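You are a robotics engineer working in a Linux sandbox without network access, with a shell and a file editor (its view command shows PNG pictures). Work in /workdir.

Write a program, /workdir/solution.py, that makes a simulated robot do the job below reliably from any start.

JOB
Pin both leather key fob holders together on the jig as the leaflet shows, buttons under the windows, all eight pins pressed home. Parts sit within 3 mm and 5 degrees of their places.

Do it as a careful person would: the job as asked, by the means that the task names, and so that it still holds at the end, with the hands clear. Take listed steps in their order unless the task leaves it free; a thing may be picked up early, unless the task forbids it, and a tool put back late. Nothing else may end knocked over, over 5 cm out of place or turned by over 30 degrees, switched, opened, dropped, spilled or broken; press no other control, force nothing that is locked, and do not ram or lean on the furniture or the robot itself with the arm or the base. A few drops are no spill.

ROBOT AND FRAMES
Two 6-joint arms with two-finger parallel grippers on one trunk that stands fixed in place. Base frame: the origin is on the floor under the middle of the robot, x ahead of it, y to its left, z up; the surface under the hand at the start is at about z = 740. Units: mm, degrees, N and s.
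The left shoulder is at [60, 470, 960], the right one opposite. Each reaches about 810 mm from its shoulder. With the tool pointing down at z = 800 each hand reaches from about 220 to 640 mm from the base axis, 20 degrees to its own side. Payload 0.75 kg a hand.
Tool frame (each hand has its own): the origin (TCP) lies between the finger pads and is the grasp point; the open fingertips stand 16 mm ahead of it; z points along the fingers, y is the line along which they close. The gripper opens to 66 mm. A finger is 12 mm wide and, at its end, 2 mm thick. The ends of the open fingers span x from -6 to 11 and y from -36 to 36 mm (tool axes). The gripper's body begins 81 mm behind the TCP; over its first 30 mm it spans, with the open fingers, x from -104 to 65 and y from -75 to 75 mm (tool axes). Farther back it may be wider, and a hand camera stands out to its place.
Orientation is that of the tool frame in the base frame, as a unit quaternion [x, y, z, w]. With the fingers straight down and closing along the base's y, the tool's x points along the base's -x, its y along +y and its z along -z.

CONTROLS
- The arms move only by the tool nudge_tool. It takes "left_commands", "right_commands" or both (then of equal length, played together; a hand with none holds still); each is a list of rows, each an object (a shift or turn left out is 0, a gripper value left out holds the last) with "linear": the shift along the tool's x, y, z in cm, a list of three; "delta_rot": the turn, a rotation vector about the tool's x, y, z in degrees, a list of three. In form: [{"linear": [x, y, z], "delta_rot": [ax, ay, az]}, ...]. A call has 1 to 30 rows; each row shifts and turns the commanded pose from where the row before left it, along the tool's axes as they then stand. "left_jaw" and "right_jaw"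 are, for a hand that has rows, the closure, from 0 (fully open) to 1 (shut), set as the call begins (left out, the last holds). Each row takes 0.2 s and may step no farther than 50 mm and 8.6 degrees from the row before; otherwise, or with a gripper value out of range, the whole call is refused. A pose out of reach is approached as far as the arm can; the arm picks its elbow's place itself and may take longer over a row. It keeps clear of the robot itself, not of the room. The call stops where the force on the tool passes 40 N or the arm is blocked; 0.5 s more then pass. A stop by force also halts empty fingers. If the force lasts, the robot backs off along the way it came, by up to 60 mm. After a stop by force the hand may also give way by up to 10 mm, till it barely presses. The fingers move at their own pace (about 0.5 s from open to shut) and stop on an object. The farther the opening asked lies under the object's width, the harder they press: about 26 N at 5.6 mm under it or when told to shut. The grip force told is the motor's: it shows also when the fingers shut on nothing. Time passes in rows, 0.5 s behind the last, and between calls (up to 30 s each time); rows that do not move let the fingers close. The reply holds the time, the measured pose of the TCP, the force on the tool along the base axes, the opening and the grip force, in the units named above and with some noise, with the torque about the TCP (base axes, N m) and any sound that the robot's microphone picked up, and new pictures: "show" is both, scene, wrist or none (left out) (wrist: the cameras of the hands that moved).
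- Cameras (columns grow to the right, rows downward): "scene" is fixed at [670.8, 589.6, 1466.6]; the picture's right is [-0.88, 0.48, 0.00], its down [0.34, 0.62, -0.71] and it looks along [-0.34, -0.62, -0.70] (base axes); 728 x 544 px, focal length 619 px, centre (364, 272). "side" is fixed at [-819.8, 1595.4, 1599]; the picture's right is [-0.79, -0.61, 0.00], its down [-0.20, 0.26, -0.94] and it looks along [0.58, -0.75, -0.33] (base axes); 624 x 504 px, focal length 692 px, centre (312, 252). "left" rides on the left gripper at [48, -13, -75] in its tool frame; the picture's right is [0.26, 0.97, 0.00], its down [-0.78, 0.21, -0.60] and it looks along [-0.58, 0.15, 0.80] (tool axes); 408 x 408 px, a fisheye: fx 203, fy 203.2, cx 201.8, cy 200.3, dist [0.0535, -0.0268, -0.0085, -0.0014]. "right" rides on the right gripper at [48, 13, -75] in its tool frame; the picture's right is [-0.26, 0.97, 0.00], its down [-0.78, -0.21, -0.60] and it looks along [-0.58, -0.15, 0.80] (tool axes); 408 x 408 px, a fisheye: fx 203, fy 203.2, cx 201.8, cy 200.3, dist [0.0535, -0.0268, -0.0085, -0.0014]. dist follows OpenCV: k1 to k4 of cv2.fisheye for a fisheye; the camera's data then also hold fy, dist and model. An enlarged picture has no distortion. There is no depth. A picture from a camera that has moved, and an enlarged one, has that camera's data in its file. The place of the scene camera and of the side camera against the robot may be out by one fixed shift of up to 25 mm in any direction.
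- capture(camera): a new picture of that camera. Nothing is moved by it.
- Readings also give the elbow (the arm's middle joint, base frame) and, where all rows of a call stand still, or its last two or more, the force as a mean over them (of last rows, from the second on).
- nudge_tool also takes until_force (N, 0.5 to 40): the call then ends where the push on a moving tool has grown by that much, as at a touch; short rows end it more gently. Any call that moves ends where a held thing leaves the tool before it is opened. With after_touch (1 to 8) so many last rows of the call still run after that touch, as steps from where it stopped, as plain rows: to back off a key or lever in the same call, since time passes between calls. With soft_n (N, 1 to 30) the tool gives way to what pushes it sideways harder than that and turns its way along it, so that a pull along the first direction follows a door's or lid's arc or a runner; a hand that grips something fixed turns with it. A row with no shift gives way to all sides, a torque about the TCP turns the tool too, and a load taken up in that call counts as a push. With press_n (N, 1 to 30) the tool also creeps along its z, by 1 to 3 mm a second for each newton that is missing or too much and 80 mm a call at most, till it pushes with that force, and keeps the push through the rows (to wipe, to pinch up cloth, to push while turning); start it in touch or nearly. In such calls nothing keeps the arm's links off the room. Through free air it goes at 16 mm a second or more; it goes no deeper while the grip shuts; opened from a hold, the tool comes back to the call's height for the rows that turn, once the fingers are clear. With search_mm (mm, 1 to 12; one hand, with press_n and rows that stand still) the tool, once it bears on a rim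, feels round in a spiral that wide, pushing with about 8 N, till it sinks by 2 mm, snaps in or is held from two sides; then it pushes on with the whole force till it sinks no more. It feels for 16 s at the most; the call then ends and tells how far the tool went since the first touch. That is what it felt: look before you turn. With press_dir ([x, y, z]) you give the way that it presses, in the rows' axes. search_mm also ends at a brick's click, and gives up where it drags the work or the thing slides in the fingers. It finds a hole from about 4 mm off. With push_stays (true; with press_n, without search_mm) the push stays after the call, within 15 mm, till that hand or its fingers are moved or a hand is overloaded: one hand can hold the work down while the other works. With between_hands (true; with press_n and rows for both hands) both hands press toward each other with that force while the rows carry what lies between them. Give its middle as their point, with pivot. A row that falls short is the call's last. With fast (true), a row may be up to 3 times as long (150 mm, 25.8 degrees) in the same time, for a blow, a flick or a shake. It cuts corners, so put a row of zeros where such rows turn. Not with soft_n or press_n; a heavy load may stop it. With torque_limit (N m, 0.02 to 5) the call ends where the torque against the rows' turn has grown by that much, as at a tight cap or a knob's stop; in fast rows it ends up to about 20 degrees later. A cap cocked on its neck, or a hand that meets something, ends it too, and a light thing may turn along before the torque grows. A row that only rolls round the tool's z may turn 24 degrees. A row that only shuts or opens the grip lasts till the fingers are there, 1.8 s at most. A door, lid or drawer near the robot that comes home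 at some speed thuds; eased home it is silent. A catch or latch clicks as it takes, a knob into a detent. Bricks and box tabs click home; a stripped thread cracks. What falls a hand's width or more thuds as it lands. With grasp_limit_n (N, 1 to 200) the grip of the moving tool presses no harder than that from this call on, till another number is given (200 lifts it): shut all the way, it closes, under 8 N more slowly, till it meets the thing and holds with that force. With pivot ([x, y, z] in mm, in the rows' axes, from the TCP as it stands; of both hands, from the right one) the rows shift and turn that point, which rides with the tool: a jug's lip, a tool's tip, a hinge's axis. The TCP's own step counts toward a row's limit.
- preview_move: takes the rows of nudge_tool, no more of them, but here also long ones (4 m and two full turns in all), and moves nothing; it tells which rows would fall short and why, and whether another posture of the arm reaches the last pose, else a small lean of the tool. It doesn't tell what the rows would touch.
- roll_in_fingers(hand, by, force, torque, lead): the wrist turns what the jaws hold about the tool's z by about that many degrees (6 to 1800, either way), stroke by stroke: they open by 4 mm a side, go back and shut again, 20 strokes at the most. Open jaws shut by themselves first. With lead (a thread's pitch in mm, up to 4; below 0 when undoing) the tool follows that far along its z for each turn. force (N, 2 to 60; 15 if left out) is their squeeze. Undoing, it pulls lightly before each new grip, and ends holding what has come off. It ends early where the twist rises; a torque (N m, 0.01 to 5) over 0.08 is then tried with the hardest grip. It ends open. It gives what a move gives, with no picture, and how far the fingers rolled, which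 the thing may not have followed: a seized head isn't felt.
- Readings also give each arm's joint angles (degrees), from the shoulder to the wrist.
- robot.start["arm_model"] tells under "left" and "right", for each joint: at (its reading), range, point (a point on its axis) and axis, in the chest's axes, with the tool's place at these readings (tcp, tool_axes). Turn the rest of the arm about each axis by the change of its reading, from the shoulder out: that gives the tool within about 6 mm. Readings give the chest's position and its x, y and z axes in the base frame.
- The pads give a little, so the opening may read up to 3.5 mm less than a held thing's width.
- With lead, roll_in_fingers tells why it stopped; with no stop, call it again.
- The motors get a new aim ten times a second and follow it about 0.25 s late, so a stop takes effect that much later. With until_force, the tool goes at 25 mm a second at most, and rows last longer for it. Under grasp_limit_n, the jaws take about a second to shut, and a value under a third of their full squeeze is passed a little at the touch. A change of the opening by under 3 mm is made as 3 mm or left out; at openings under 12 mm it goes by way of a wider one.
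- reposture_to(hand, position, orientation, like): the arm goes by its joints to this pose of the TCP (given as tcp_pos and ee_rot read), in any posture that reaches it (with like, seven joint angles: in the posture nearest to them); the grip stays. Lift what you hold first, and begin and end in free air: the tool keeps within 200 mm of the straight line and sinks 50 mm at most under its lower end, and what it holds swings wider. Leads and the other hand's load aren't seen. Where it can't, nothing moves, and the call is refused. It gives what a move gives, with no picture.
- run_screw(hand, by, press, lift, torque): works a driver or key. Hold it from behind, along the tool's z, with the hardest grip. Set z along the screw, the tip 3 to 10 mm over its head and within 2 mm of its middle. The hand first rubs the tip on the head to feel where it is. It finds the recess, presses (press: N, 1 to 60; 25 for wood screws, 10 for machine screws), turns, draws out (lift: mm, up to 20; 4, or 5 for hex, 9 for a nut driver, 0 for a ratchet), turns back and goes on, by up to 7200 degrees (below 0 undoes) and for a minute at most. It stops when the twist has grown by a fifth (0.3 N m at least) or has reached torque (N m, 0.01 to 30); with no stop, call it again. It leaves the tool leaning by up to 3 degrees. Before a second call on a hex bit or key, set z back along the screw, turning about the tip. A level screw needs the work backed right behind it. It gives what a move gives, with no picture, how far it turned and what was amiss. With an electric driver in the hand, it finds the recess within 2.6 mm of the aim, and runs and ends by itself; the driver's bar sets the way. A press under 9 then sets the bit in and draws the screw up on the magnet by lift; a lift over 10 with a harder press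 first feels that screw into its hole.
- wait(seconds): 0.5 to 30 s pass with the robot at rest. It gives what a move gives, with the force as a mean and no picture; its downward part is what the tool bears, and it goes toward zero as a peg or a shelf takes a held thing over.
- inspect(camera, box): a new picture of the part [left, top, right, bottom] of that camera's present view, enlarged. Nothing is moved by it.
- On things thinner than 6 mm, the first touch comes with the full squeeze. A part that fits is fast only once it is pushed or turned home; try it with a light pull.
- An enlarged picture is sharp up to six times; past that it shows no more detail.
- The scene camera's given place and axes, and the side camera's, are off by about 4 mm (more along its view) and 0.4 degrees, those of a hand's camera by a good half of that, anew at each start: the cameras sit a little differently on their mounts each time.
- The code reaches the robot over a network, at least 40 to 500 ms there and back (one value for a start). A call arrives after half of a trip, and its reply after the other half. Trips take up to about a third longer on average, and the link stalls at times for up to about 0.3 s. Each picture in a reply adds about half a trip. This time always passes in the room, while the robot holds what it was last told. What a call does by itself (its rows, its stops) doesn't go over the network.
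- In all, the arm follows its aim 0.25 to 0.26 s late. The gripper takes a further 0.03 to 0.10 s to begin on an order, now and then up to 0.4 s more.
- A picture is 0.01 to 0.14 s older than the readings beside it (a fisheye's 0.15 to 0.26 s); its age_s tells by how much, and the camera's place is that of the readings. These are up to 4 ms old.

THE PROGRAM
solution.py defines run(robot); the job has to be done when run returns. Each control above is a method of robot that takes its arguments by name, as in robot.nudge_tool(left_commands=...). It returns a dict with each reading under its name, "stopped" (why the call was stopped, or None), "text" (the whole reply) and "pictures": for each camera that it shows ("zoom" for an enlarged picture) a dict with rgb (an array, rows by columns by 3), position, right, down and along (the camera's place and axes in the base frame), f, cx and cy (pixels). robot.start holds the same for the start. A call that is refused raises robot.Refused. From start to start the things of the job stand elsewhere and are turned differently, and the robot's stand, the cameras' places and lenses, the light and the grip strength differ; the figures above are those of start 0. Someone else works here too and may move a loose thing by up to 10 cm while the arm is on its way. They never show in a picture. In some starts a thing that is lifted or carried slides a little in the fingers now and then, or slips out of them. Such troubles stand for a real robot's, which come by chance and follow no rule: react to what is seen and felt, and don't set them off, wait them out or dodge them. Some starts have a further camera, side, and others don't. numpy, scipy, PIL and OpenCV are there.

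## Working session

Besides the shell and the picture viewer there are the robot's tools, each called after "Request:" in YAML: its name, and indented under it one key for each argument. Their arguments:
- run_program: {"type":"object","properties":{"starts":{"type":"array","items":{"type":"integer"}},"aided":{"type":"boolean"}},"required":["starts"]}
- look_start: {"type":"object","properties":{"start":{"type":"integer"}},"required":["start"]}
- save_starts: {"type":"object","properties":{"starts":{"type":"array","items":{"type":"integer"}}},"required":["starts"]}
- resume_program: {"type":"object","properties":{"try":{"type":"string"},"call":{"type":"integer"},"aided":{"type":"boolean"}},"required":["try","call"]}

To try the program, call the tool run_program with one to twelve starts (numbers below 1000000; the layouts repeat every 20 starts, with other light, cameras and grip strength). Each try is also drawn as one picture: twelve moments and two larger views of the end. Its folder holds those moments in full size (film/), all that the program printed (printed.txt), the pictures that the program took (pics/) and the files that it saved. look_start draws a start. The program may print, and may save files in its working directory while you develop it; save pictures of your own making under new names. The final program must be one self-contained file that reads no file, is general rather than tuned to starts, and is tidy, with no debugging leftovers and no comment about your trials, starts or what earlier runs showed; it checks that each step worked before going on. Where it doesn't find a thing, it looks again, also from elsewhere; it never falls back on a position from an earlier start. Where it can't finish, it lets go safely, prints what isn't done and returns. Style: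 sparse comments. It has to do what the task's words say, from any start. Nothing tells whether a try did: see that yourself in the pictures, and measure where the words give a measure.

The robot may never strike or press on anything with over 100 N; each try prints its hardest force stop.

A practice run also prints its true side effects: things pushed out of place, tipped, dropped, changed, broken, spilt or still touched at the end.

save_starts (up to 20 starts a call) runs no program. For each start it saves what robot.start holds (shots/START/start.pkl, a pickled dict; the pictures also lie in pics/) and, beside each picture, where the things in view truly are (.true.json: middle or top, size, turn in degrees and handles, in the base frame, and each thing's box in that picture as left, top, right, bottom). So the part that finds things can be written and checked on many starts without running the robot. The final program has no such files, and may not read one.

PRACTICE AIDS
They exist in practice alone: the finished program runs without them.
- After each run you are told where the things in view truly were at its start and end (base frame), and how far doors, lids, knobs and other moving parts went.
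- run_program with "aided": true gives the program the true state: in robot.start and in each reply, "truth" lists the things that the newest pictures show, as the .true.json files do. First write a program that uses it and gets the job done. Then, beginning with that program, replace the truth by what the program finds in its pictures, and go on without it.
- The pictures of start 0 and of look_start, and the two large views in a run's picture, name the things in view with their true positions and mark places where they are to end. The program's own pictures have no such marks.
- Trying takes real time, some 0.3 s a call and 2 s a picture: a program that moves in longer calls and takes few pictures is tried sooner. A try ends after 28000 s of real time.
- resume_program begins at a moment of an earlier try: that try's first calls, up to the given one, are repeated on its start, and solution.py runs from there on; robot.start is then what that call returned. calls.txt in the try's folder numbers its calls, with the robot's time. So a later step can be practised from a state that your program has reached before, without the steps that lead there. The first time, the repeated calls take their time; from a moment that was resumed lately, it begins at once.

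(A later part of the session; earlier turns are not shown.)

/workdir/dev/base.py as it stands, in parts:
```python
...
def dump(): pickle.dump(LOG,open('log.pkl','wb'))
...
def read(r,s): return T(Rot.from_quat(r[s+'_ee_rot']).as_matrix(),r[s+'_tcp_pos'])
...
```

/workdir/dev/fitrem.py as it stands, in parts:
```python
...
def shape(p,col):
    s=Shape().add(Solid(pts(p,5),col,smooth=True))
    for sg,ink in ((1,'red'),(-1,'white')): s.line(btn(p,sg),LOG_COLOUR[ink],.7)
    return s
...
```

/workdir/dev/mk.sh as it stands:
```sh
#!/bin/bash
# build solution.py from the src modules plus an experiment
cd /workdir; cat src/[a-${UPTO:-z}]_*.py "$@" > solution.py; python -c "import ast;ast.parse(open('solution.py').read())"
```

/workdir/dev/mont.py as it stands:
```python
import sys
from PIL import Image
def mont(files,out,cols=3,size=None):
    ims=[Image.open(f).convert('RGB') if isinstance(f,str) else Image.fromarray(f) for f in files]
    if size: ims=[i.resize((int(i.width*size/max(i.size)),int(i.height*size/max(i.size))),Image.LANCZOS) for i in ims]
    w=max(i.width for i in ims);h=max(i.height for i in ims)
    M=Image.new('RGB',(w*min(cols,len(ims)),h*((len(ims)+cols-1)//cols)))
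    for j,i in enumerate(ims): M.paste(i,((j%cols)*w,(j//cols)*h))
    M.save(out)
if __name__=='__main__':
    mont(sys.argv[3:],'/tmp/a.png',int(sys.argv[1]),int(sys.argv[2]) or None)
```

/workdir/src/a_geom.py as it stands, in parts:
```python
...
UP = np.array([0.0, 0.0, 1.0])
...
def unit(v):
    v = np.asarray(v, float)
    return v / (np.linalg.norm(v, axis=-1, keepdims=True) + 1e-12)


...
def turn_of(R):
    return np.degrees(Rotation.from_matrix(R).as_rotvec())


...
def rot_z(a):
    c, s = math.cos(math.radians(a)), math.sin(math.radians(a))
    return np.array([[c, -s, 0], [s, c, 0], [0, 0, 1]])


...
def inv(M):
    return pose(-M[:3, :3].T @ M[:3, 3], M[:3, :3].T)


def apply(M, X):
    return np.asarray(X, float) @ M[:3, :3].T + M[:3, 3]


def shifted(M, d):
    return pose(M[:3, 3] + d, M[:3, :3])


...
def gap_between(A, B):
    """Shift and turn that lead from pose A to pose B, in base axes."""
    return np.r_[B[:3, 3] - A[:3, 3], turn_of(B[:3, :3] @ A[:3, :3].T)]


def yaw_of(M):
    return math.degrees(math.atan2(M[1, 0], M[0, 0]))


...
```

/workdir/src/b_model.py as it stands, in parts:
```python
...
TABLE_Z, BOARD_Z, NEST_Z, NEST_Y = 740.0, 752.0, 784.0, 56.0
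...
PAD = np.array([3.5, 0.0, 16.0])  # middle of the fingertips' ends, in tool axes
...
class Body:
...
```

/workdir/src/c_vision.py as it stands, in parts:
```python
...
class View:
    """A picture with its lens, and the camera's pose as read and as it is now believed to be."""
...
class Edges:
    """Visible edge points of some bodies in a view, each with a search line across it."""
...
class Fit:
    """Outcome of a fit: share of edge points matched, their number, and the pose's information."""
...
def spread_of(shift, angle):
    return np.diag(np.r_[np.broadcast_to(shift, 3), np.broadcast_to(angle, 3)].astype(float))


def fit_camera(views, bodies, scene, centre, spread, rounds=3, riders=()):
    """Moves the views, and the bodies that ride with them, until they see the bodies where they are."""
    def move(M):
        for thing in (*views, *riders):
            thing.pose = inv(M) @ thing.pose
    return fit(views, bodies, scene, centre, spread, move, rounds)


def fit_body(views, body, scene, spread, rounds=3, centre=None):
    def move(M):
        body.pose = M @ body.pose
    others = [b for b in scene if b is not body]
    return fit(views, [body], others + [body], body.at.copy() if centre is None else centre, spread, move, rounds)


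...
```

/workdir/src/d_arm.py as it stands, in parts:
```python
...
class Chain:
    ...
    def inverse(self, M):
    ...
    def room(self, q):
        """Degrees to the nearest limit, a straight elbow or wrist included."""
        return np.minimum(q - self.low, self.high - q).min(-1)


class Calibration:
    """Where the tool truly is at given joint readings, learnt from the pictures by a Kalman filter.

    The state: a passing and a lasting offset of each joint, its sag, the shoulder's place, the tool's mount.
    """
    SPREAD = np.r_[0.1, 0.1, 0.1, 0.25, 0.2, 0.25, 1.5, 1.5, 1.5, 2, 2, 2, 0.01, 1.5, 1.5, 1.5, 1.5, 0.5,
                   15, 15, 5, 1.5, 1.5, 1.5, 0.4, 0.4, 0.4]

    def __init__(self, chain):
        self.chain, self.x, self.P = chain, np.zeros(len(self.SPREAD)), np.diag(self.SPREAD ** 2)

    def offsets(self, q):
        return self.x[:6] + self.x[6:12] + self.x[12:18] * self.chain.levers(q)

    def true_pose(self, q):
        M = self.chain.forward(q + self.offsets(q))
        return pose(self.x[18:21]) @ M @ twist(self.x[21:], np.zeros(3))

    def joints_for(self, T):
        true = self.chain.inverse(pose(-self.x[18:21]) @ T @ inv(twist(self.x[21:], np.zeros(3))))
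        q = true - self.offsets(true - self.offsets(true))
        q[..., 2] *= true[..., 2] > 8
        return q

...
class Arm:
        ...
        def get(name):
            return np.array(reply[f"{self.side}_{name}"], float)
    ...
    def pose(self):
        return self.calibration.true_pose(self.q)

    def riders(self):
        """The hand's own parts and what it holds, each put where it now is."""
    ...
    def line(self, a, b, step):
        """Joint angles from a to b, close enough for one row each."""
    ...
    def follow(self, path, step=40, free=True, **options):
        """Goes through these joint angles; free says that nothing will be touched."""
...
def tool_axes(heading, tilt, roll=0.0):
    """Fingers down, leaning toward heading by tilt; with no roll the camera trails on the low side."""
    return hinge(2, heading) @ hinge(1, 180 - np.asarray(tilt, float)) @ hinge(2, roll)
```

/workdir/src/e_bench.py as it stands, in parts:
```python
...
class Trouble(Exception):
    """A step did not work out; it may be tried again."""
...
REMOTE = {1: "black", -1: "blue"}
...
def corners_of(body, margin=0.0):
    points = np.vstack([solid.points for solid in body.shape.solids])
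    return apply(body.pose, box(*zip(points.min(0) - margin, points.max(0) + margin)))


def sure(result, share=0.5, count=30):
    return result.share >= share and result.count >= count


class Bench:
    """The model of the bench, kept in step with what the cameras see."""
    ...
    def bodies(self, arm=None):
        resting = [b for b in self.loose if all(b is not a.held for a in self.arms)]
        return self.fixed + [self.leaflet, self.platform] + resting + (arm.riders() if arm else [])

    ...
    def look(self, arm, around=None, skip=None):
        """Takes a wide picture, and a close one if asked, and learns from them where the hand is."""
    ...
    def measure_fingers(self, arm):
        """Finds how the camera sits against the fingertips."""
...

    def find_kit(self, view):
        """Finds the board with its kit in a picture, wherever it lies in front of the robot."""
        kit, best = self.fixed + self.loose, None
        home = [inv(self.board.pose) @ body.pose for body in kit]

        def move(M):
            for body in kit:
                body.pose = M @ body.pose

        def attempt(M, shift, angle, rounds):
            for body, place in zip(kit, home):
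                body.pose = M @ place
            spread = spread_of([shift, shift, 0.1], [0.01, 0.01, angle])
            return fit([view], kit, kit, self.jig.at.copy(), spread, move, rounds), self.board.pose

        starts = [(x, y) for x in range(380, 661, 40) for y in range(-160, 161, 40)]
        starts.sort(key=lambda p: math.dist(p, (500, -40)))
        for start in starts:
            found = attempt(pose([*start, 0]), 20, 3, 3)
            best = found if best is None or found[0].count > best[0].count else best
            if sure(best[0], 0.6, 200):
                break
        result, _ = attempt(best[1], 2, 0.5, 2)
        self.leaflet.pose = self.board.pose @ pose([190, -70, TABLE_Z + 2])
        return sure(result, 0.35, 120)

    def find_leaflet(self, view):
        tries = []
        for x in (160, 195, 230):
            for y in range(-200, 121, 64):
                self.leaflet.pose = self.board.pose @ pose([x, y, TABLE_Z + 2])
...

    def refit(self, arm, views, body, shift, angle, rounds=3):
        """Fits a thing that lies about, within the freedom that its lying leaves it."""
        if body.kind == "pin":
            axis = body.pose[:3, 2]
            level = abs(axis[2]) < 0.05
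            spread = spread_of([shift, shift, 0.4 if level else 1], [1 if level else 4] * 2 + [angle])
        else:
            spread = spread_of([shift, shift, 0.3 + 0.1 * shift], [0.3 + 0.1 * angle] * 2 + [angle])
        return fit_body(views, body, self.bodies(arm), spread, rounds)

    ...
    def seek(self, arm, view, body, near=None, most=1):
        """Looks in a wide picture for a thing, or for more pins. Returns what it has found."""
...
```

View /tmp/a.png

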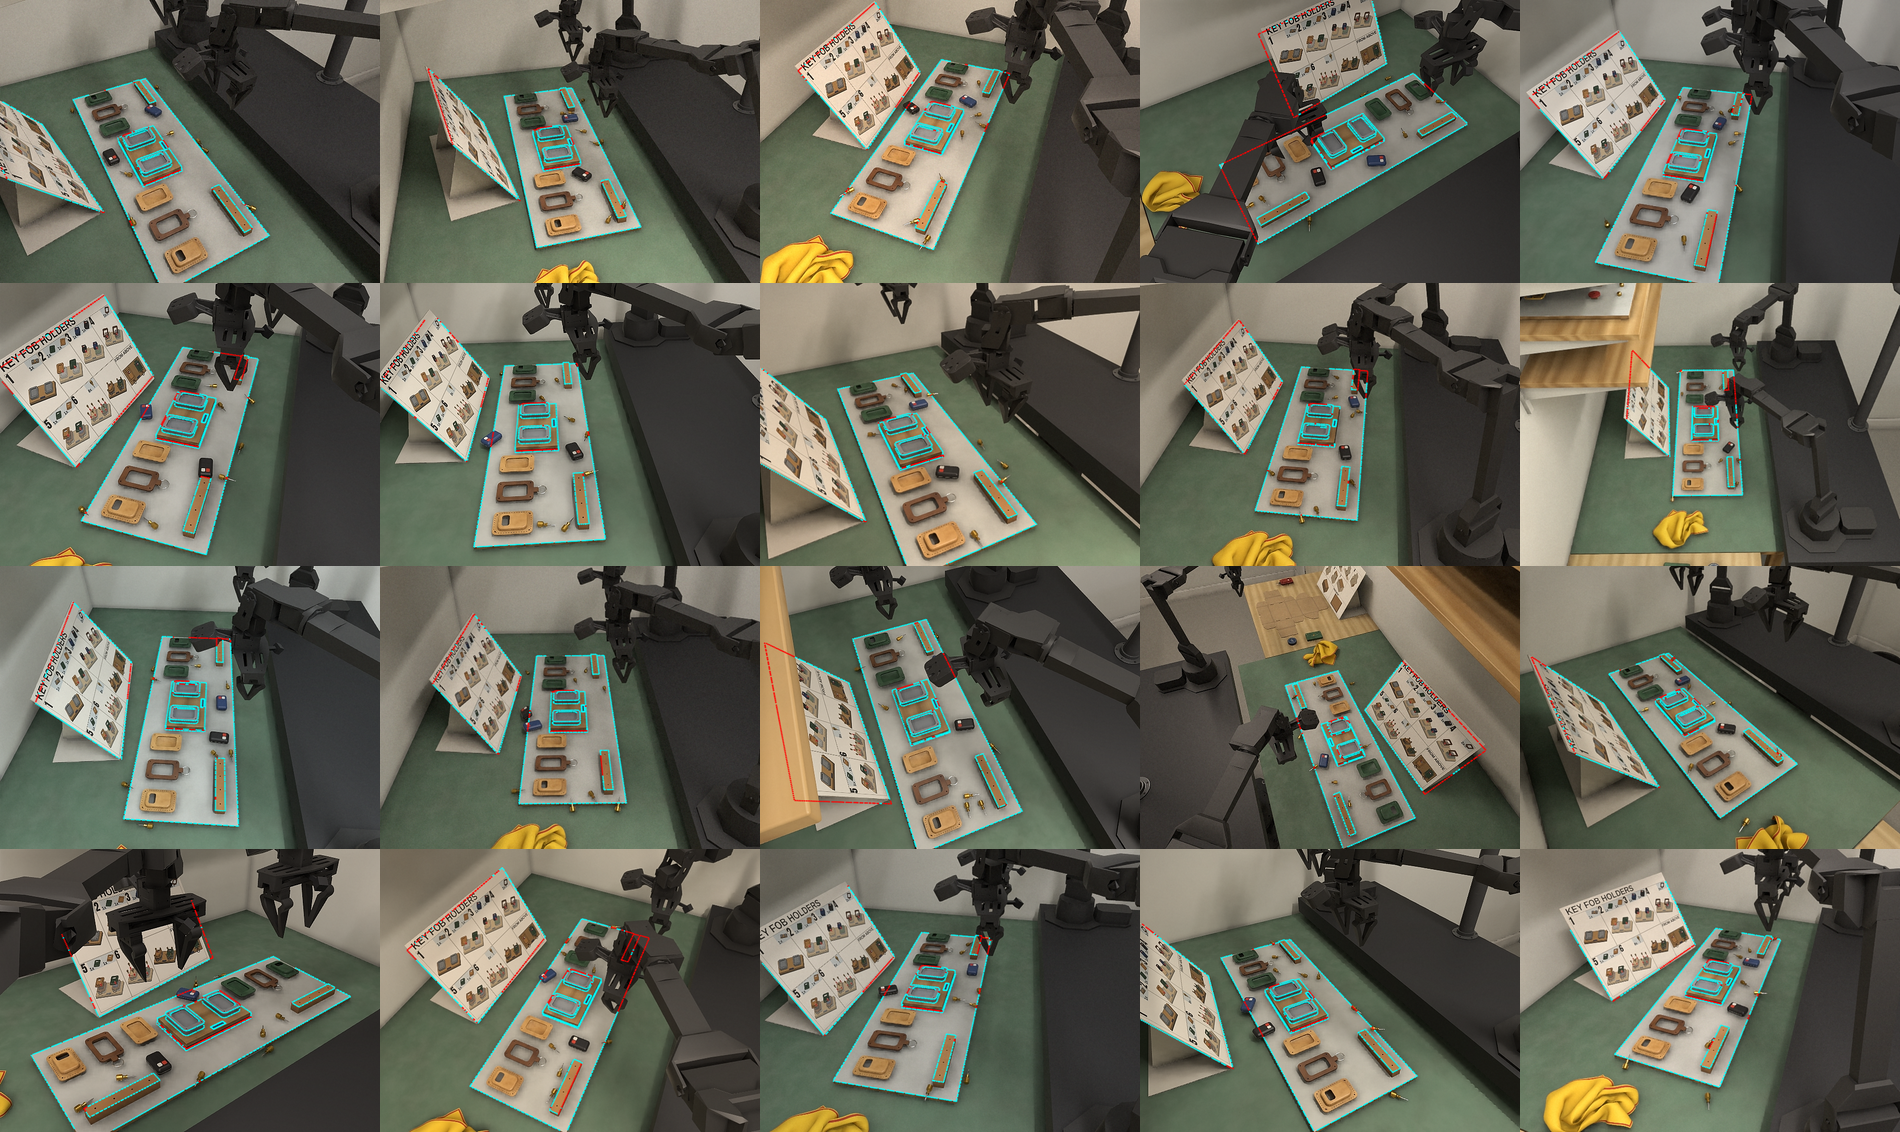

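```bash
cd /workdir; python - <<'E'
s=open('/workdir/src/e_bench.py').read()
a=s.index('    def find_kit'); b=s.index('    def refit')
s=s[:a]+'''    def find_kit(self, view):
        """Finds the board with its kit in a picture, wherever it lies in front of the robot."""
        kit, best = self.fixed + self.loose, (Fit(), view.read)
        starts = [(x, y, 0) for x in range(380, 661, 40) for y in range(-160, 161, 40)]
        for start in sorted(starts, key=lambda p: math.dist(p, (500, -40, 0))):
            view.pose = shifted(view.read, -np.array(start))
            result = fit_camera([view], kit, kit, self.jig.at, spread_of([20, 20, 12], [0.5, 0.5, 3]), 4)
            if result.count > best[0].count:
                best = result, view.pose
            if sure(result, 0.6, 200):
                break
        if not sure(best[0], 0.4, 150):
            return False
        M = view.read @ inv(best[1])
        M = pose([*apply(M, BOARD_Z * UP)[:2], 0], rot_z(yaw_of(M)))
        for body in kit + [self.leaflet]:
            body.pose = M @ body.pose
        view.pose = M @ best[1]
        return True

    def find_leaflet(self, views):
        tries = []
        for x in (160, 195, 230):
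            for y in range(-200, 121, 64):
                self.leaflet.pose = self.board.pose @ pose([x, y, TABLE_Z + 2])
                spread = spread_of([18, 30, 0.1], [0.01, 0.01, 5])
                tries.append((fit_body(views, self.leaflet, self.bodies(), spread).count, self.leaflet.pose))
        self.leaflet.pose = max(tries, key=lambda t: t[0])[1]

'''+s[b:]
open('/workdir/src/e_bench.py','w').write(s)
s=open('/workdir/src/d_arm.py').read()
s=s.replace("15, 15, 5, 1.5","20, 20, 5, 1.5")
open('/workdir/src/d_arm.py','w').write(s)
E
cat > src/f_plan.py <<'E'


# ---------------------------------------------------------------- keeping clear, and choosing grasps

MARGINS = np.array([1, 2, 3, 5, 8, 12, 18, 26])


def skin_of(shape):
    """Points over a part of the hand, closer together near the fingertips, each with its margin's number."""
    points = []
    for solid in shape.solids:
        for corner in solid.points[ConvexHull(solid.points).simplices]:
            n = int(np.ptp(corner, axis=0).max() / 1.5) + 1
            a, b = np.triu_indices(n + 1)
            points.append(np.column_stack([a, b - a, n - b]) / n @ corner)
    points = np.vstack(points)
    level = np.searchsorted(MARGINS, np.minimum(0.4 + 0.06 * np.linalg.norm(points - PAD, axis=1), 8))
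    cells = np.column_stack([np.floor(points / (1.2 + 1.3 * MARGINS[level])[:, None]), level])
    order = np.argsort(-np.linalg.norm(points - points.mean(0), axis=1))
    keep = order[np.unique(cells[order], axis=0, return_index=True)[1]]
    return points[keep], level[keep]


class Terrain:
    """The height of whatever stands at each place, grown by a range of margins."""
    CORNER, SIZE = np.array([0, -700]), (900, 1400)
    skins = {}

    def __init__(self, bodies):
        height = np.full(self.SIZE, TABLE_Z, np.float32)
        hulls = [apply(b.pose, points) for b in bodies for points in b.shape.bulk or [s.points for s in b.shape.solids]]
        for hull in sorted(hulls, key=lambda h: h[:, 2].max()):
            edge = cv2.convexHull(np.rint((hull[:, :2] - self.CORNER)[:, ::-1]).astype(np.int32))
            cv2.fillConvexPoly(height, edge, float(hull[:, 2].max()))
        self.grown = [height]
        for step in np.diff(MARGINS, prepend=0):
            self.grown.append(cv2.dilate(self.grown[-1], cv2.getStructuringElement(cv2.MORPH_ELLIPSE, (2 * step + 1,) * 2)))
        self.grown = np.array(self.grown[1:])

    def above(self, points, level):
        cell = np.clip(np.rint(points[..., :2] - self.CORNER).astype(int), 0, np.array(self.SIZE) - 1)
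        return points[..., 2] - self.grown[level, cell[..., 0], cell[..., 1]]

    def clearance(self, arm, T, opening, wider=0, load=()):
        """How far the hand at each pose may sink before it comes within its margins of something."""
        for body in arm.fingers + [arm.palm]:
            if body not in self.skins:
                self.skins[body] = skin_of(body.shape)
        parts = [(self.skins[f][0] + [0, f.side * opening / 2, 0], self.skins[f][1]) for f in arm.fingers]
        parts += [self.skins[arm.palm], (np.reshape(load, (-1, 3)), np.full(len(load), 2))]
        points, level = (np.concatenate(a) for a in zip(*parts))
        gaps = [self.above(points @ np.swapaxes(M[:, :3, :3], 1, 2) + M[:, None, :3, 3], np.minimum(level + wider, 7))
                for M in np.array_split(T, len(T) // 300 + 1)]
        return (np.vstack(gaps) - 0.6 * MARGINS[level]).min(1)


def travel(bench, arm, q, **options):
    """Goes to these joint angles, lifting the arm at its shoulder wherever the way is not clear."""
    terrain = Terrain(bench.bodies())
    load = apply(inv(arm.pose), corners_of(arm.riders()[-1])) if arm.held else ()
    steps = np.array([arm.q] + arm.line(arm.q, q, 30))
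    ends = np.array([arm.calibration.true_pose(p) for p in steps])
    reach = np.linalg.norm(ends[:, :2, 3] - arm.chain.shoulder[:2], axis=1)
    clear = terrain.clearance(arm, ends, 66 if not arm.held else arm.gap, 3, load)
    lift = np.degrees(np.maximum(22 - clear, 0) / reach)
    lift = np.maximum.reduce([lift, np.r_[lift[1:], 0], np.r_[0, lift[:-1]]])
    if len(steps) <= 3 and clear.min() > 5:
        lift *= 0
    steps[:, 1] -= lift
    path = list(steps[int(lift[0] == 0):]) + [q] * bool(lift[-1])
    if arm.follow(path, **options):
        raise Trouble(f"the {arm.side} arm was stopped on its way")
E
cat > src/g_job.py <<'E'


# ---------------------------------------------------------------- the job

class Job:
    def __init__(self, robot):
        self.robot, self.bench = robot, Bench(robot)
        self.active = None

    def park(self, arm):
        q = arm.chain.inverse(pose([340, arm.sign * 470, 1010], tool_axes(0, 10, -90 * arm.sign)))
        travel(self.bench, arm, q)

    def use(self, arm):
        """One arm works at a time; the other waits at its side."""
        if self.active not in (None, arm):
            self.park(self.active)
        self.active = arm

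    def hover(self, arm, x, y, height=1000):
        """Puts the camera over a place on the board, looking down, as nearly as the arm reaches."""
        self.use(arm)
        eye = apply(self.bench.board.pose, [x, y, height])
        out = eye[:2] - arm.chain.shoulder[:2]
        for short in range(0, 400, 20):
            R = tool_axes(math.degrees(math.atan2(out[1], out[0])) + 35 * arm.sign, 35, 180)
            q = arm.calibration.joints_for(pose(eye - np.r_[short * unit(out), 0] - R @ arm.camera[:3, 3], R))
            if arm.chain.room(q) > 8:
                break
        travel(self.bench, arm, q, still=2, opening=66)

    def survey(self):
        bench = self.bench
        for arm in bench.arms:
            q = arm.chain.inverse(pose([340, arm.sign * 470, 1040], tool_axes(0, 10, -90 * arm.sign)))
            arm.follow([q], opening=66)
        scene = View(self.robot.capture(camera="scene")["pictures"]["scene"])
        if not bench.find_kit(scene):
            raise Trouble("the kit was not found")
        bench.find_leaflet([scene])
        for arm in bench.arms:
            for n, (x, y) in enumerate(((-70, 290), (-70, 80), (90, 90), (90, 300))):
                self.hover(arm, x, arm.sign * y)
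                view = bench.look(arm)[0]
                if n == 0:
                    bench.measure_fingers(arm)
                    view = bench.look(arm)[0]
                for side in REMOTE:
                    if bench.parts["remote", side] not in bench.loose:
                        bench.seek(arm, view, bench.parts["remote", side])
                if len(bench.pins) < 8:
                    bench.seek(arm, view, Body("pin", bench.pin_shape, pose()), most=8 - len(bench.pins))
E
cat > dev/hooks.py <<'E'


# ==== dev hooks
import pickle, time, traceback, functools
np.set_printoptions(precision=2,suppress=True,linewidth=220)
_out=open('dbg.txt','w'); _n=[0]; JOB=[None]; _calls=[0]; _t=[0]
def P(*a): print('[%d %.0f]'%(_calls[0],_t[0]),*[round(float(x),2) if isinstance(x,(float,np.floating)) else x for x in a],file=_out,flush=True)
def overlay(v,bodies,scene,spacing=3):
    e=Edges(v,bodies,scene,3,spacing); im=v.rgb.astype(np.uint8).copy()
    if len(e):
        ok=((e.peaks>0.25)&(np.abs(e.places)<1.5)).any(1)
        for p,o in zip(e.uv,ok): cv2.circle(im,(int(round((p[0]-.5)*16)),int(round((p[1]-.5)*16))),11,(0,255,255) if o else (255,0,0),-1,cv2.LINE_AA,4)
    return im
def save(tag,v,bodies,scene):
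    _n[0]+=1; f='o%03d_%s.jpg'%(_n[0],tag); cv2.imwrite(f,overlay(v,bodies,scene)[...,::-1]); return f
def rel(b):
    M=inv(JOB[0].bench.board.pose)@b.pose
    if b.kind=='pin': return '%s at %s head %.0f pitch %.1f'%(b,M[:3,3],np.degrees(np.arctan2(-M[1,2],-M[0,2])),np.degrees(np.arcsin(-M[2,2])))
    return '%s at %s rot %s'%(b,M[:3,3],turn_of(M[:3,:3]))
def hook(cls,name):
    def deco(f):
        old=getattr(cls,name); setattr(cls,name,lambda *a,**k:f(old,*a,**k)); return f
    return deco
@hook(Bench,'register')
def _(old,self,arm,views,marks):
    T=arm.pose
    try: old(self,arm,views,marks)
    except Trouble: P('REGISTER FAILED',save('regfail',views[0],marks,self.bodies(arm))); raise
    P('  reg',arm.side,gap_between(T,arm.pose),'%.2f/%d'%(_last[0].share,_last[0].count),save('reg',views[0],marks,self.bodies(arm)))
_last=[None]; _fit=fit
def fit(*a,**k):
    _last[0]=_fit(*a,**k); return _last[0]
@hook(Bench,'picture')
def _(old,self,arm,around=None):
    _pic[0]=old(self,arm,around); return _pic[0]
_pic=[None]
@hook(Bench,'measure_fingers')
def _(old,self,arm):
    try: old(self,arm)
    finally: P('fingers',gap_between(arm.camera_as_read,arm.camera),'%.2f/%d'%(_last[0].share,_last[0].count),save('fing',_pic[0],arm.fingers,self.bodies(arm)))
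@hook(Bench,'confirm')
def _(old,self,arm,body,place,wide):
    ok=old(self,arm,body,place,wide); sc=self.bodies(arm)
    r=fit_body([_pic[0]],body,sc,spread_of(.001,.001),1) if ok else Fit()
    P(' confirm',ok,rel(body) if ok else '%s %s'%(body,place[:3,3]-self.board.at),'%.2f/%d'%(r.share,r.count),save('conf',_pic[0],[body] if ok else [self.board],sc)); return ok
class Spy:
    def __init__(s,r): s.r=r; s.start=r.start; s.Refused=r.Refused; s.truth=r.start.get('truth')
    def __getattr__(s,n):
        def f(**k):
            r=getattr(s.r,n)(**k); _calls[0]+=1; _t[0]=r.get('t',_t[0])
            if r.get('truth'): s.truth=r['truth']
            extra=[l for l in r['text'].split('\n') if not l.startswith(('left','right','chest','t:','stops so far')) and n=='nudge_tool']
            if extra or r.get('stopped'): P('  !!',r.get('stopped'),extra)
            return r
        return f
E
cat > dev/e_survey.py <<'E'
def run(robot):
    job=JOB[0]=Job(Spy(robot)); t=time.process_time()
    try: job.survey()
    except Exception: P(traceback.format_exc())
    b=job.bench
    for a in b.arms: P(a.calibration.x)
    P('FOUND',len(b.pins),[str(x) for x in b.loose if x.kind=='remote'],'cpu',time.process_time()-t,'board',b.board.at,'leaflet',rel(b.leaflet))
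    pickle.dump(dict(board=b.board.pose,leaflet=b.leaflet.pose,loose=[(x.kind,x.side,x.pose) for x in b.loose],cal=[(a.calibration.x,a.calibration.P,a.camera) for a in b.arms]),open('state.pkl','wb'))
E
dev/mk.sh dev/hooks.py dev/e_survey.py
```

```text
(no output)
```

Request:
run_program:
  starts: [0]
  aided: true

```text
start 0: the program ran to its end; ended at 68 s after 72 calls; force stops 0; side effects: none; picture: runs/011_start0/film.png
truly, at the start (base frame, mm): plain shell middle [505.0, 120.0, 763.0], turned 0.0 degrees; car remote middle [557.0, -73.0, 761.0], turned 94.0 degrees; ring welt middle [489.0, 208.0, 761.0], turned 0.0 degrees; window shell middle [505.0, 296.0, 765.0], turned 0.0 degrees; plain shell middle [505.0, -190.0, 763.0], turned 0.0 degrees; car remote middle [363.0, -210.0, 761.0], turned -68.0 degrees; ring welt middle [489.0, -278.0, 761.0], turned 0.0 degrees; window shell middle [505.0, -366.0, 765.0], turned 0.0 degrees; stitching pin middle [293.0, -10.0, 746.0], turned 180.0 degrees; stitching pin middle [301.0, 251.0, 751.0], turned -159.0 degrees; stitching pin middle [580.0, 147.0, 758.0], turned 2.0 degrees; stitching pin middle [297.0, 12.0, 746.0], turned -163.0 degrees; stitching pin middle [541.0, 2.0, 758.0], turned 38.0 degrees; stitching pin middle [369.0, -86.0, 758.0], turned -91.0 degrees; stitching pin middle [605.0, -350.0, 746.0], turned 79.0 degrees; stitching pin middle [287.0, -338.0, 746.0], turned 180.0 degrees
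truly, at the end (base frame, mm): plain shell middle [505.0, 120.0, 763.0], turned 0.0 degrees; car remote middle [557.0, -73.0, 761.0], turned 94.0 degrees; ring welt middle [489.0, 208.0, 761.0], turned 0.0 degrees; window shell middle [505.0, 296.0, 765.0], turned 0.0 degrees; plain shell middle [505.0, -190.0, 763.0], turned 0.0 degrees; car remote middle [363.0, -210.0, 761.0], turned -68.0 degrees; ring welt middle [489.0, -278.0, 761.0], turned 0.0 degrees; window shell middle [505.0, -366.0, 765.0], turned 0.0 degrees; stitching pin middle [293.0, -10.0, 746.0], turned 180.0 degrees; stitching pin middle [301.0, 251.0, 751.0], turned -159.0 degrees; stitching pin middle [580.0, 147.0, 758.0], turned 2.0 degrees; stitching pin middle [297.0, 12.0, 746.0], turned -163.0 degrees; stitching pin middle [541.0, 2.0, 758.0], turned 38.0 degrees; stitching pin middle [369.0, -86.0, 758.0], turned -91.0 degrees; stitching pin middle [605.0, -350.0, 746.0], turned 79.0 degrees; stitching pin middle [287.0, -338.0, 746.0], turned 180.0 degrees
```

```bash
cd /workdir; cat runs/011_*/dbg.txt
```

```text
[6 16]   reg left [ 4.23 -5.97 -1.74 -5.95  1.39  3.53] 0.88/600 o001_reg.jpg
[7 16] fingers [ 1.14 -0.14  0.99 -0.08 -0.02 -0.04] 0.97/101 o002_fing.jpg
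[8 16]   reg left [-0.97 -0.06  0.03  0.05  0.11 -0.  ] 0.88/617 o003_reg.jpg
[9 16]  confirm False brass pin [129.5 480.5 756. ] 0.00/0 o004_conf.jpg
[10 16]  confirm False brass pin [ -2.5 462.5 756. ] 0.00/0 o005_conf.jpg
[11 16]  confirm False brass pin [-14.5 513.5 756. ] 0.00/0 o006_conf.jpg
[12 16]  confirm False brass pin [ 26.  468.5 756. ] 0.00/0 o007_conf.jpg
[13 16]  confirm False brass pin [120.5 488.  756. ] 0.00/0 o008_conf.jpg
[14 16]  confirm False brass pin [122.  471.5 756. ] 0.00/0 o009_conf.jpg
[15 16]  confirm False brass pin [  2. 452. 756.] 0.00/0 o010_conf.jpg
[16 16]  confirm False brass pin [ -4. 482. 756.] 0.00/0 o011_conf.jpg
[17 16]  confirm False brass pin [ 30.5 479.  756. ] 0.00/0 o012_conf.jpg
[18 16]  confirm False brass pin [ 36.5 464.  756. ] 0.00/0 o013_conf.jpg
[19 16]  confirm False brass pin [ -4. 509. 756.] 0.00/0 o014_conf.jpg
[20 16]  confirm False brass pin [ 51.5 462.5 756. ] 0.00/0 o015_conf.jpg
[21 16]  confirm False brass pin [ 74.  453.5 756. ] 0.00/0 o016_conf.jpg
[22 16]  confirm False brass pin [  6.5 486.5 756. ] 0.00/0 o017_conf.jpg
[24 24]   reg left [ 4.73 -0.09  0.18  0.05 -0.17  0.02] 0.83/648 o018_reg.jpg
[25 24]  confirm True black remote at [ 87.67 -38.71 760.74] rot [ 0.3  -0.23 93.84] 0.82/157 o019_conf.jpg
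[26 24]  confirm True blue remote at [-107.11 -174.85  760.89] rot [ -0.12  -0.11 -69.01] 0.78/114 o020_conf.jpg
[27 24]  confirm True brass pin at [-176.94   60.77  746.08] head -73 pitch -0.1 0.83/75 o021_conf.jpg
[28 24]  confirm True brass pin at [-177.11   11.25  746.08] head 89 pitch 0.0 0.83/71 o022_conf.jpg
[29 24]  confirm False brass pin [-167.5   50.   756. ] 0.00/0 o023_conf.jpg
[30 24]  confirm True brass pin at [ 62.83  48.28 758.09] head -52 pitch -0.1 0.84/67 o024_conf.jpg
[31 24]  confirm False brass pin [-169.    24.5  756. ] 0.00/0 o025_conf.jpg
[33 30]   reg left [-1.38  2.6  -0.76 -0.12  0.18 -0.08] 0.88/405 o026_reg.jpg
[34 30]  confirm True brass pin at [-114.67  -50.21  758.1 ] head 0 pitch 0.0 0.62/38 o027_conf.jpg
[36 33]   reg left [-0.73 -0.86 -0.71  0.03  0.17 -0.1 ] 0.89/362 o028_reg.jpg
[37 33]  confirm False brass pin [138.5 489.5 756. ] 0.00/0 o029_conf.jpg
[38 33]  confirm False brass pin [132.5 479.  756. ] 0.00/0 o030_conf.jpg
[39 33]  confirm False brass pin [ 51.5 483.5 756. ] 0.00/0 o031_conf.jpg
[40 33]  confirm False brass pin [ 72.5 467.  756. ] 0.00/0 o032_conf.jpg
[41 33]  confirm False brass pin [ 80. 458. 756.] 0.00/0 o033_conf.jpg
[42 33]  confirm False brass pin [ 90.5 450.5 756. ] 0.00/0 o034_conf.jpg
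[43 33]  confirm False brass pin [107. 440. 756.] 0.00/0 o035_conf.jpg
[44 33]  confirm False brass pin [125.  468.5 756. ] 0.00/0 o036_conf.jpg
[45 33]  confirm True brass pin at [109.6  196.05 758.04] head -88 pitch -0.1 0.87/69 o037_conf.jpg
[46 33]  confirm False brass pin [ 51.5 501.5 756. ] 0.00/0 o038_conf.jpg
[47 33]  confirm False brass pin [119. 458. 756.] 0.00/0 o039_conf.jpg
[52 54]   reg right [  7.4  -11.34  -1.25   3.15   0.98  -1.55] 0.88/498 o040_reg.jpg
[53 54] fingers [ 1.77 -3.53 -0.8   0.13 -0.02 -0.  ] 0.96/95 o041_fing.jpg
[54 54]   reg right [-1.1  -2.51 -1.33 -0.28  0.23 -0.14] 0.87/510 o042_reg.jpg
[55 54]  confirm True brass pin at [-183.23 -316.5   746.06] head 89 pitch -0.2 0.77/64 o043_conf.jpg
[56 54]  confirm True brass pin at [ 132.67 -329.23  746.1 ] head 80 pitch 0.0 0.70/47 o044_conf.jpg
[57 54]  confirm False brass pin [-175.  -305.5  756. ] 0.00/0 o045_conf.jpg
[58 54]  confirm False brass pin [ 125.  -314.5  756. ] 0.00/0 o046_conf.jpg
[60 59]   reg right [ 4.09 -3.01  0.04 -0.11  0.18 -0.  ] 0.85/699 o047_reg.jpg
[61 59]  confirm False brass pin [ 96.5 419.  756. ] 0.00/0 o048_conf.jpg
[62 59]  confirm False brass pin [107.  423.5 756. ] 0.00/0 o049_conf.jpg
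[63 59]  confirm False brass pin [ 86.  414.5 756. ] 0.00/0 o050_conf.jpg
[64 59]  confirm False brass pin [-104.5  -49.   756. ] 0.00/0 o051_conf.jpg
[66 63]   reg right [-0.25 -3.55 -0.72  0.05  0.18  0.26] 0.88/429 o052_reg.jpg
[67 63]  confirm False brass pin [ 99.5 420.5 756. ] 0.00/0 o053_conf.jpg
[68 63]  confirm False brass pin [108.5 413.  756. ] 0.00/0 o054_conf.jpg
[70 66]   reg right [-0.88 -0.82 -1.45 -0.23  0.21  0.01] 0.73/360 o055_reg.jpg
[71 66]  confirm False brass pin [-167.5 -305.5  756. ] 0.00/0 o056_conf.jpg
[72 66]  confirm False brass pin [ 134.  -317.5  756. ] 0.00/0 o057_conf.jpg
[72 66] [-0.    0.    0.   -0.    0.    0.    0.87  0.01 -0.41 -3.7  -2.25 -2.02  0.    0.05 -0.35  0.37  0.09 -0.    2.6   1.11 -1.57 -0.22 -0.42  0.1  -0.2  -0.21 -0.08]
[72 66] [ -0.01   0.07   0.06  -0.03   0.08  -0.06  -0.81  -0.23  -0.55   3.2   -1.45  -0.45   0.    -0.18   1.06   0.38   0.16  -0.    10.78 -14.71   0.69  -0.5    0.33  -0.63   0.25  -0.03  -0.01]
[72 66] FOUND 7 ['black remote', 'blue remote'] cpu 10.95 board [482.29 -42.65   0.  ] leaflet paper leaflet at [200.3  -91.34 742.  ] rot [ 0.   -0.    9.89]
```

```bash
cd /workdir/runs/011_start0; python ../../dev/mont.py 4 0 o003* o018* o026* o028* o021* o027* o044* o040*
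```

```text
(no output)
```

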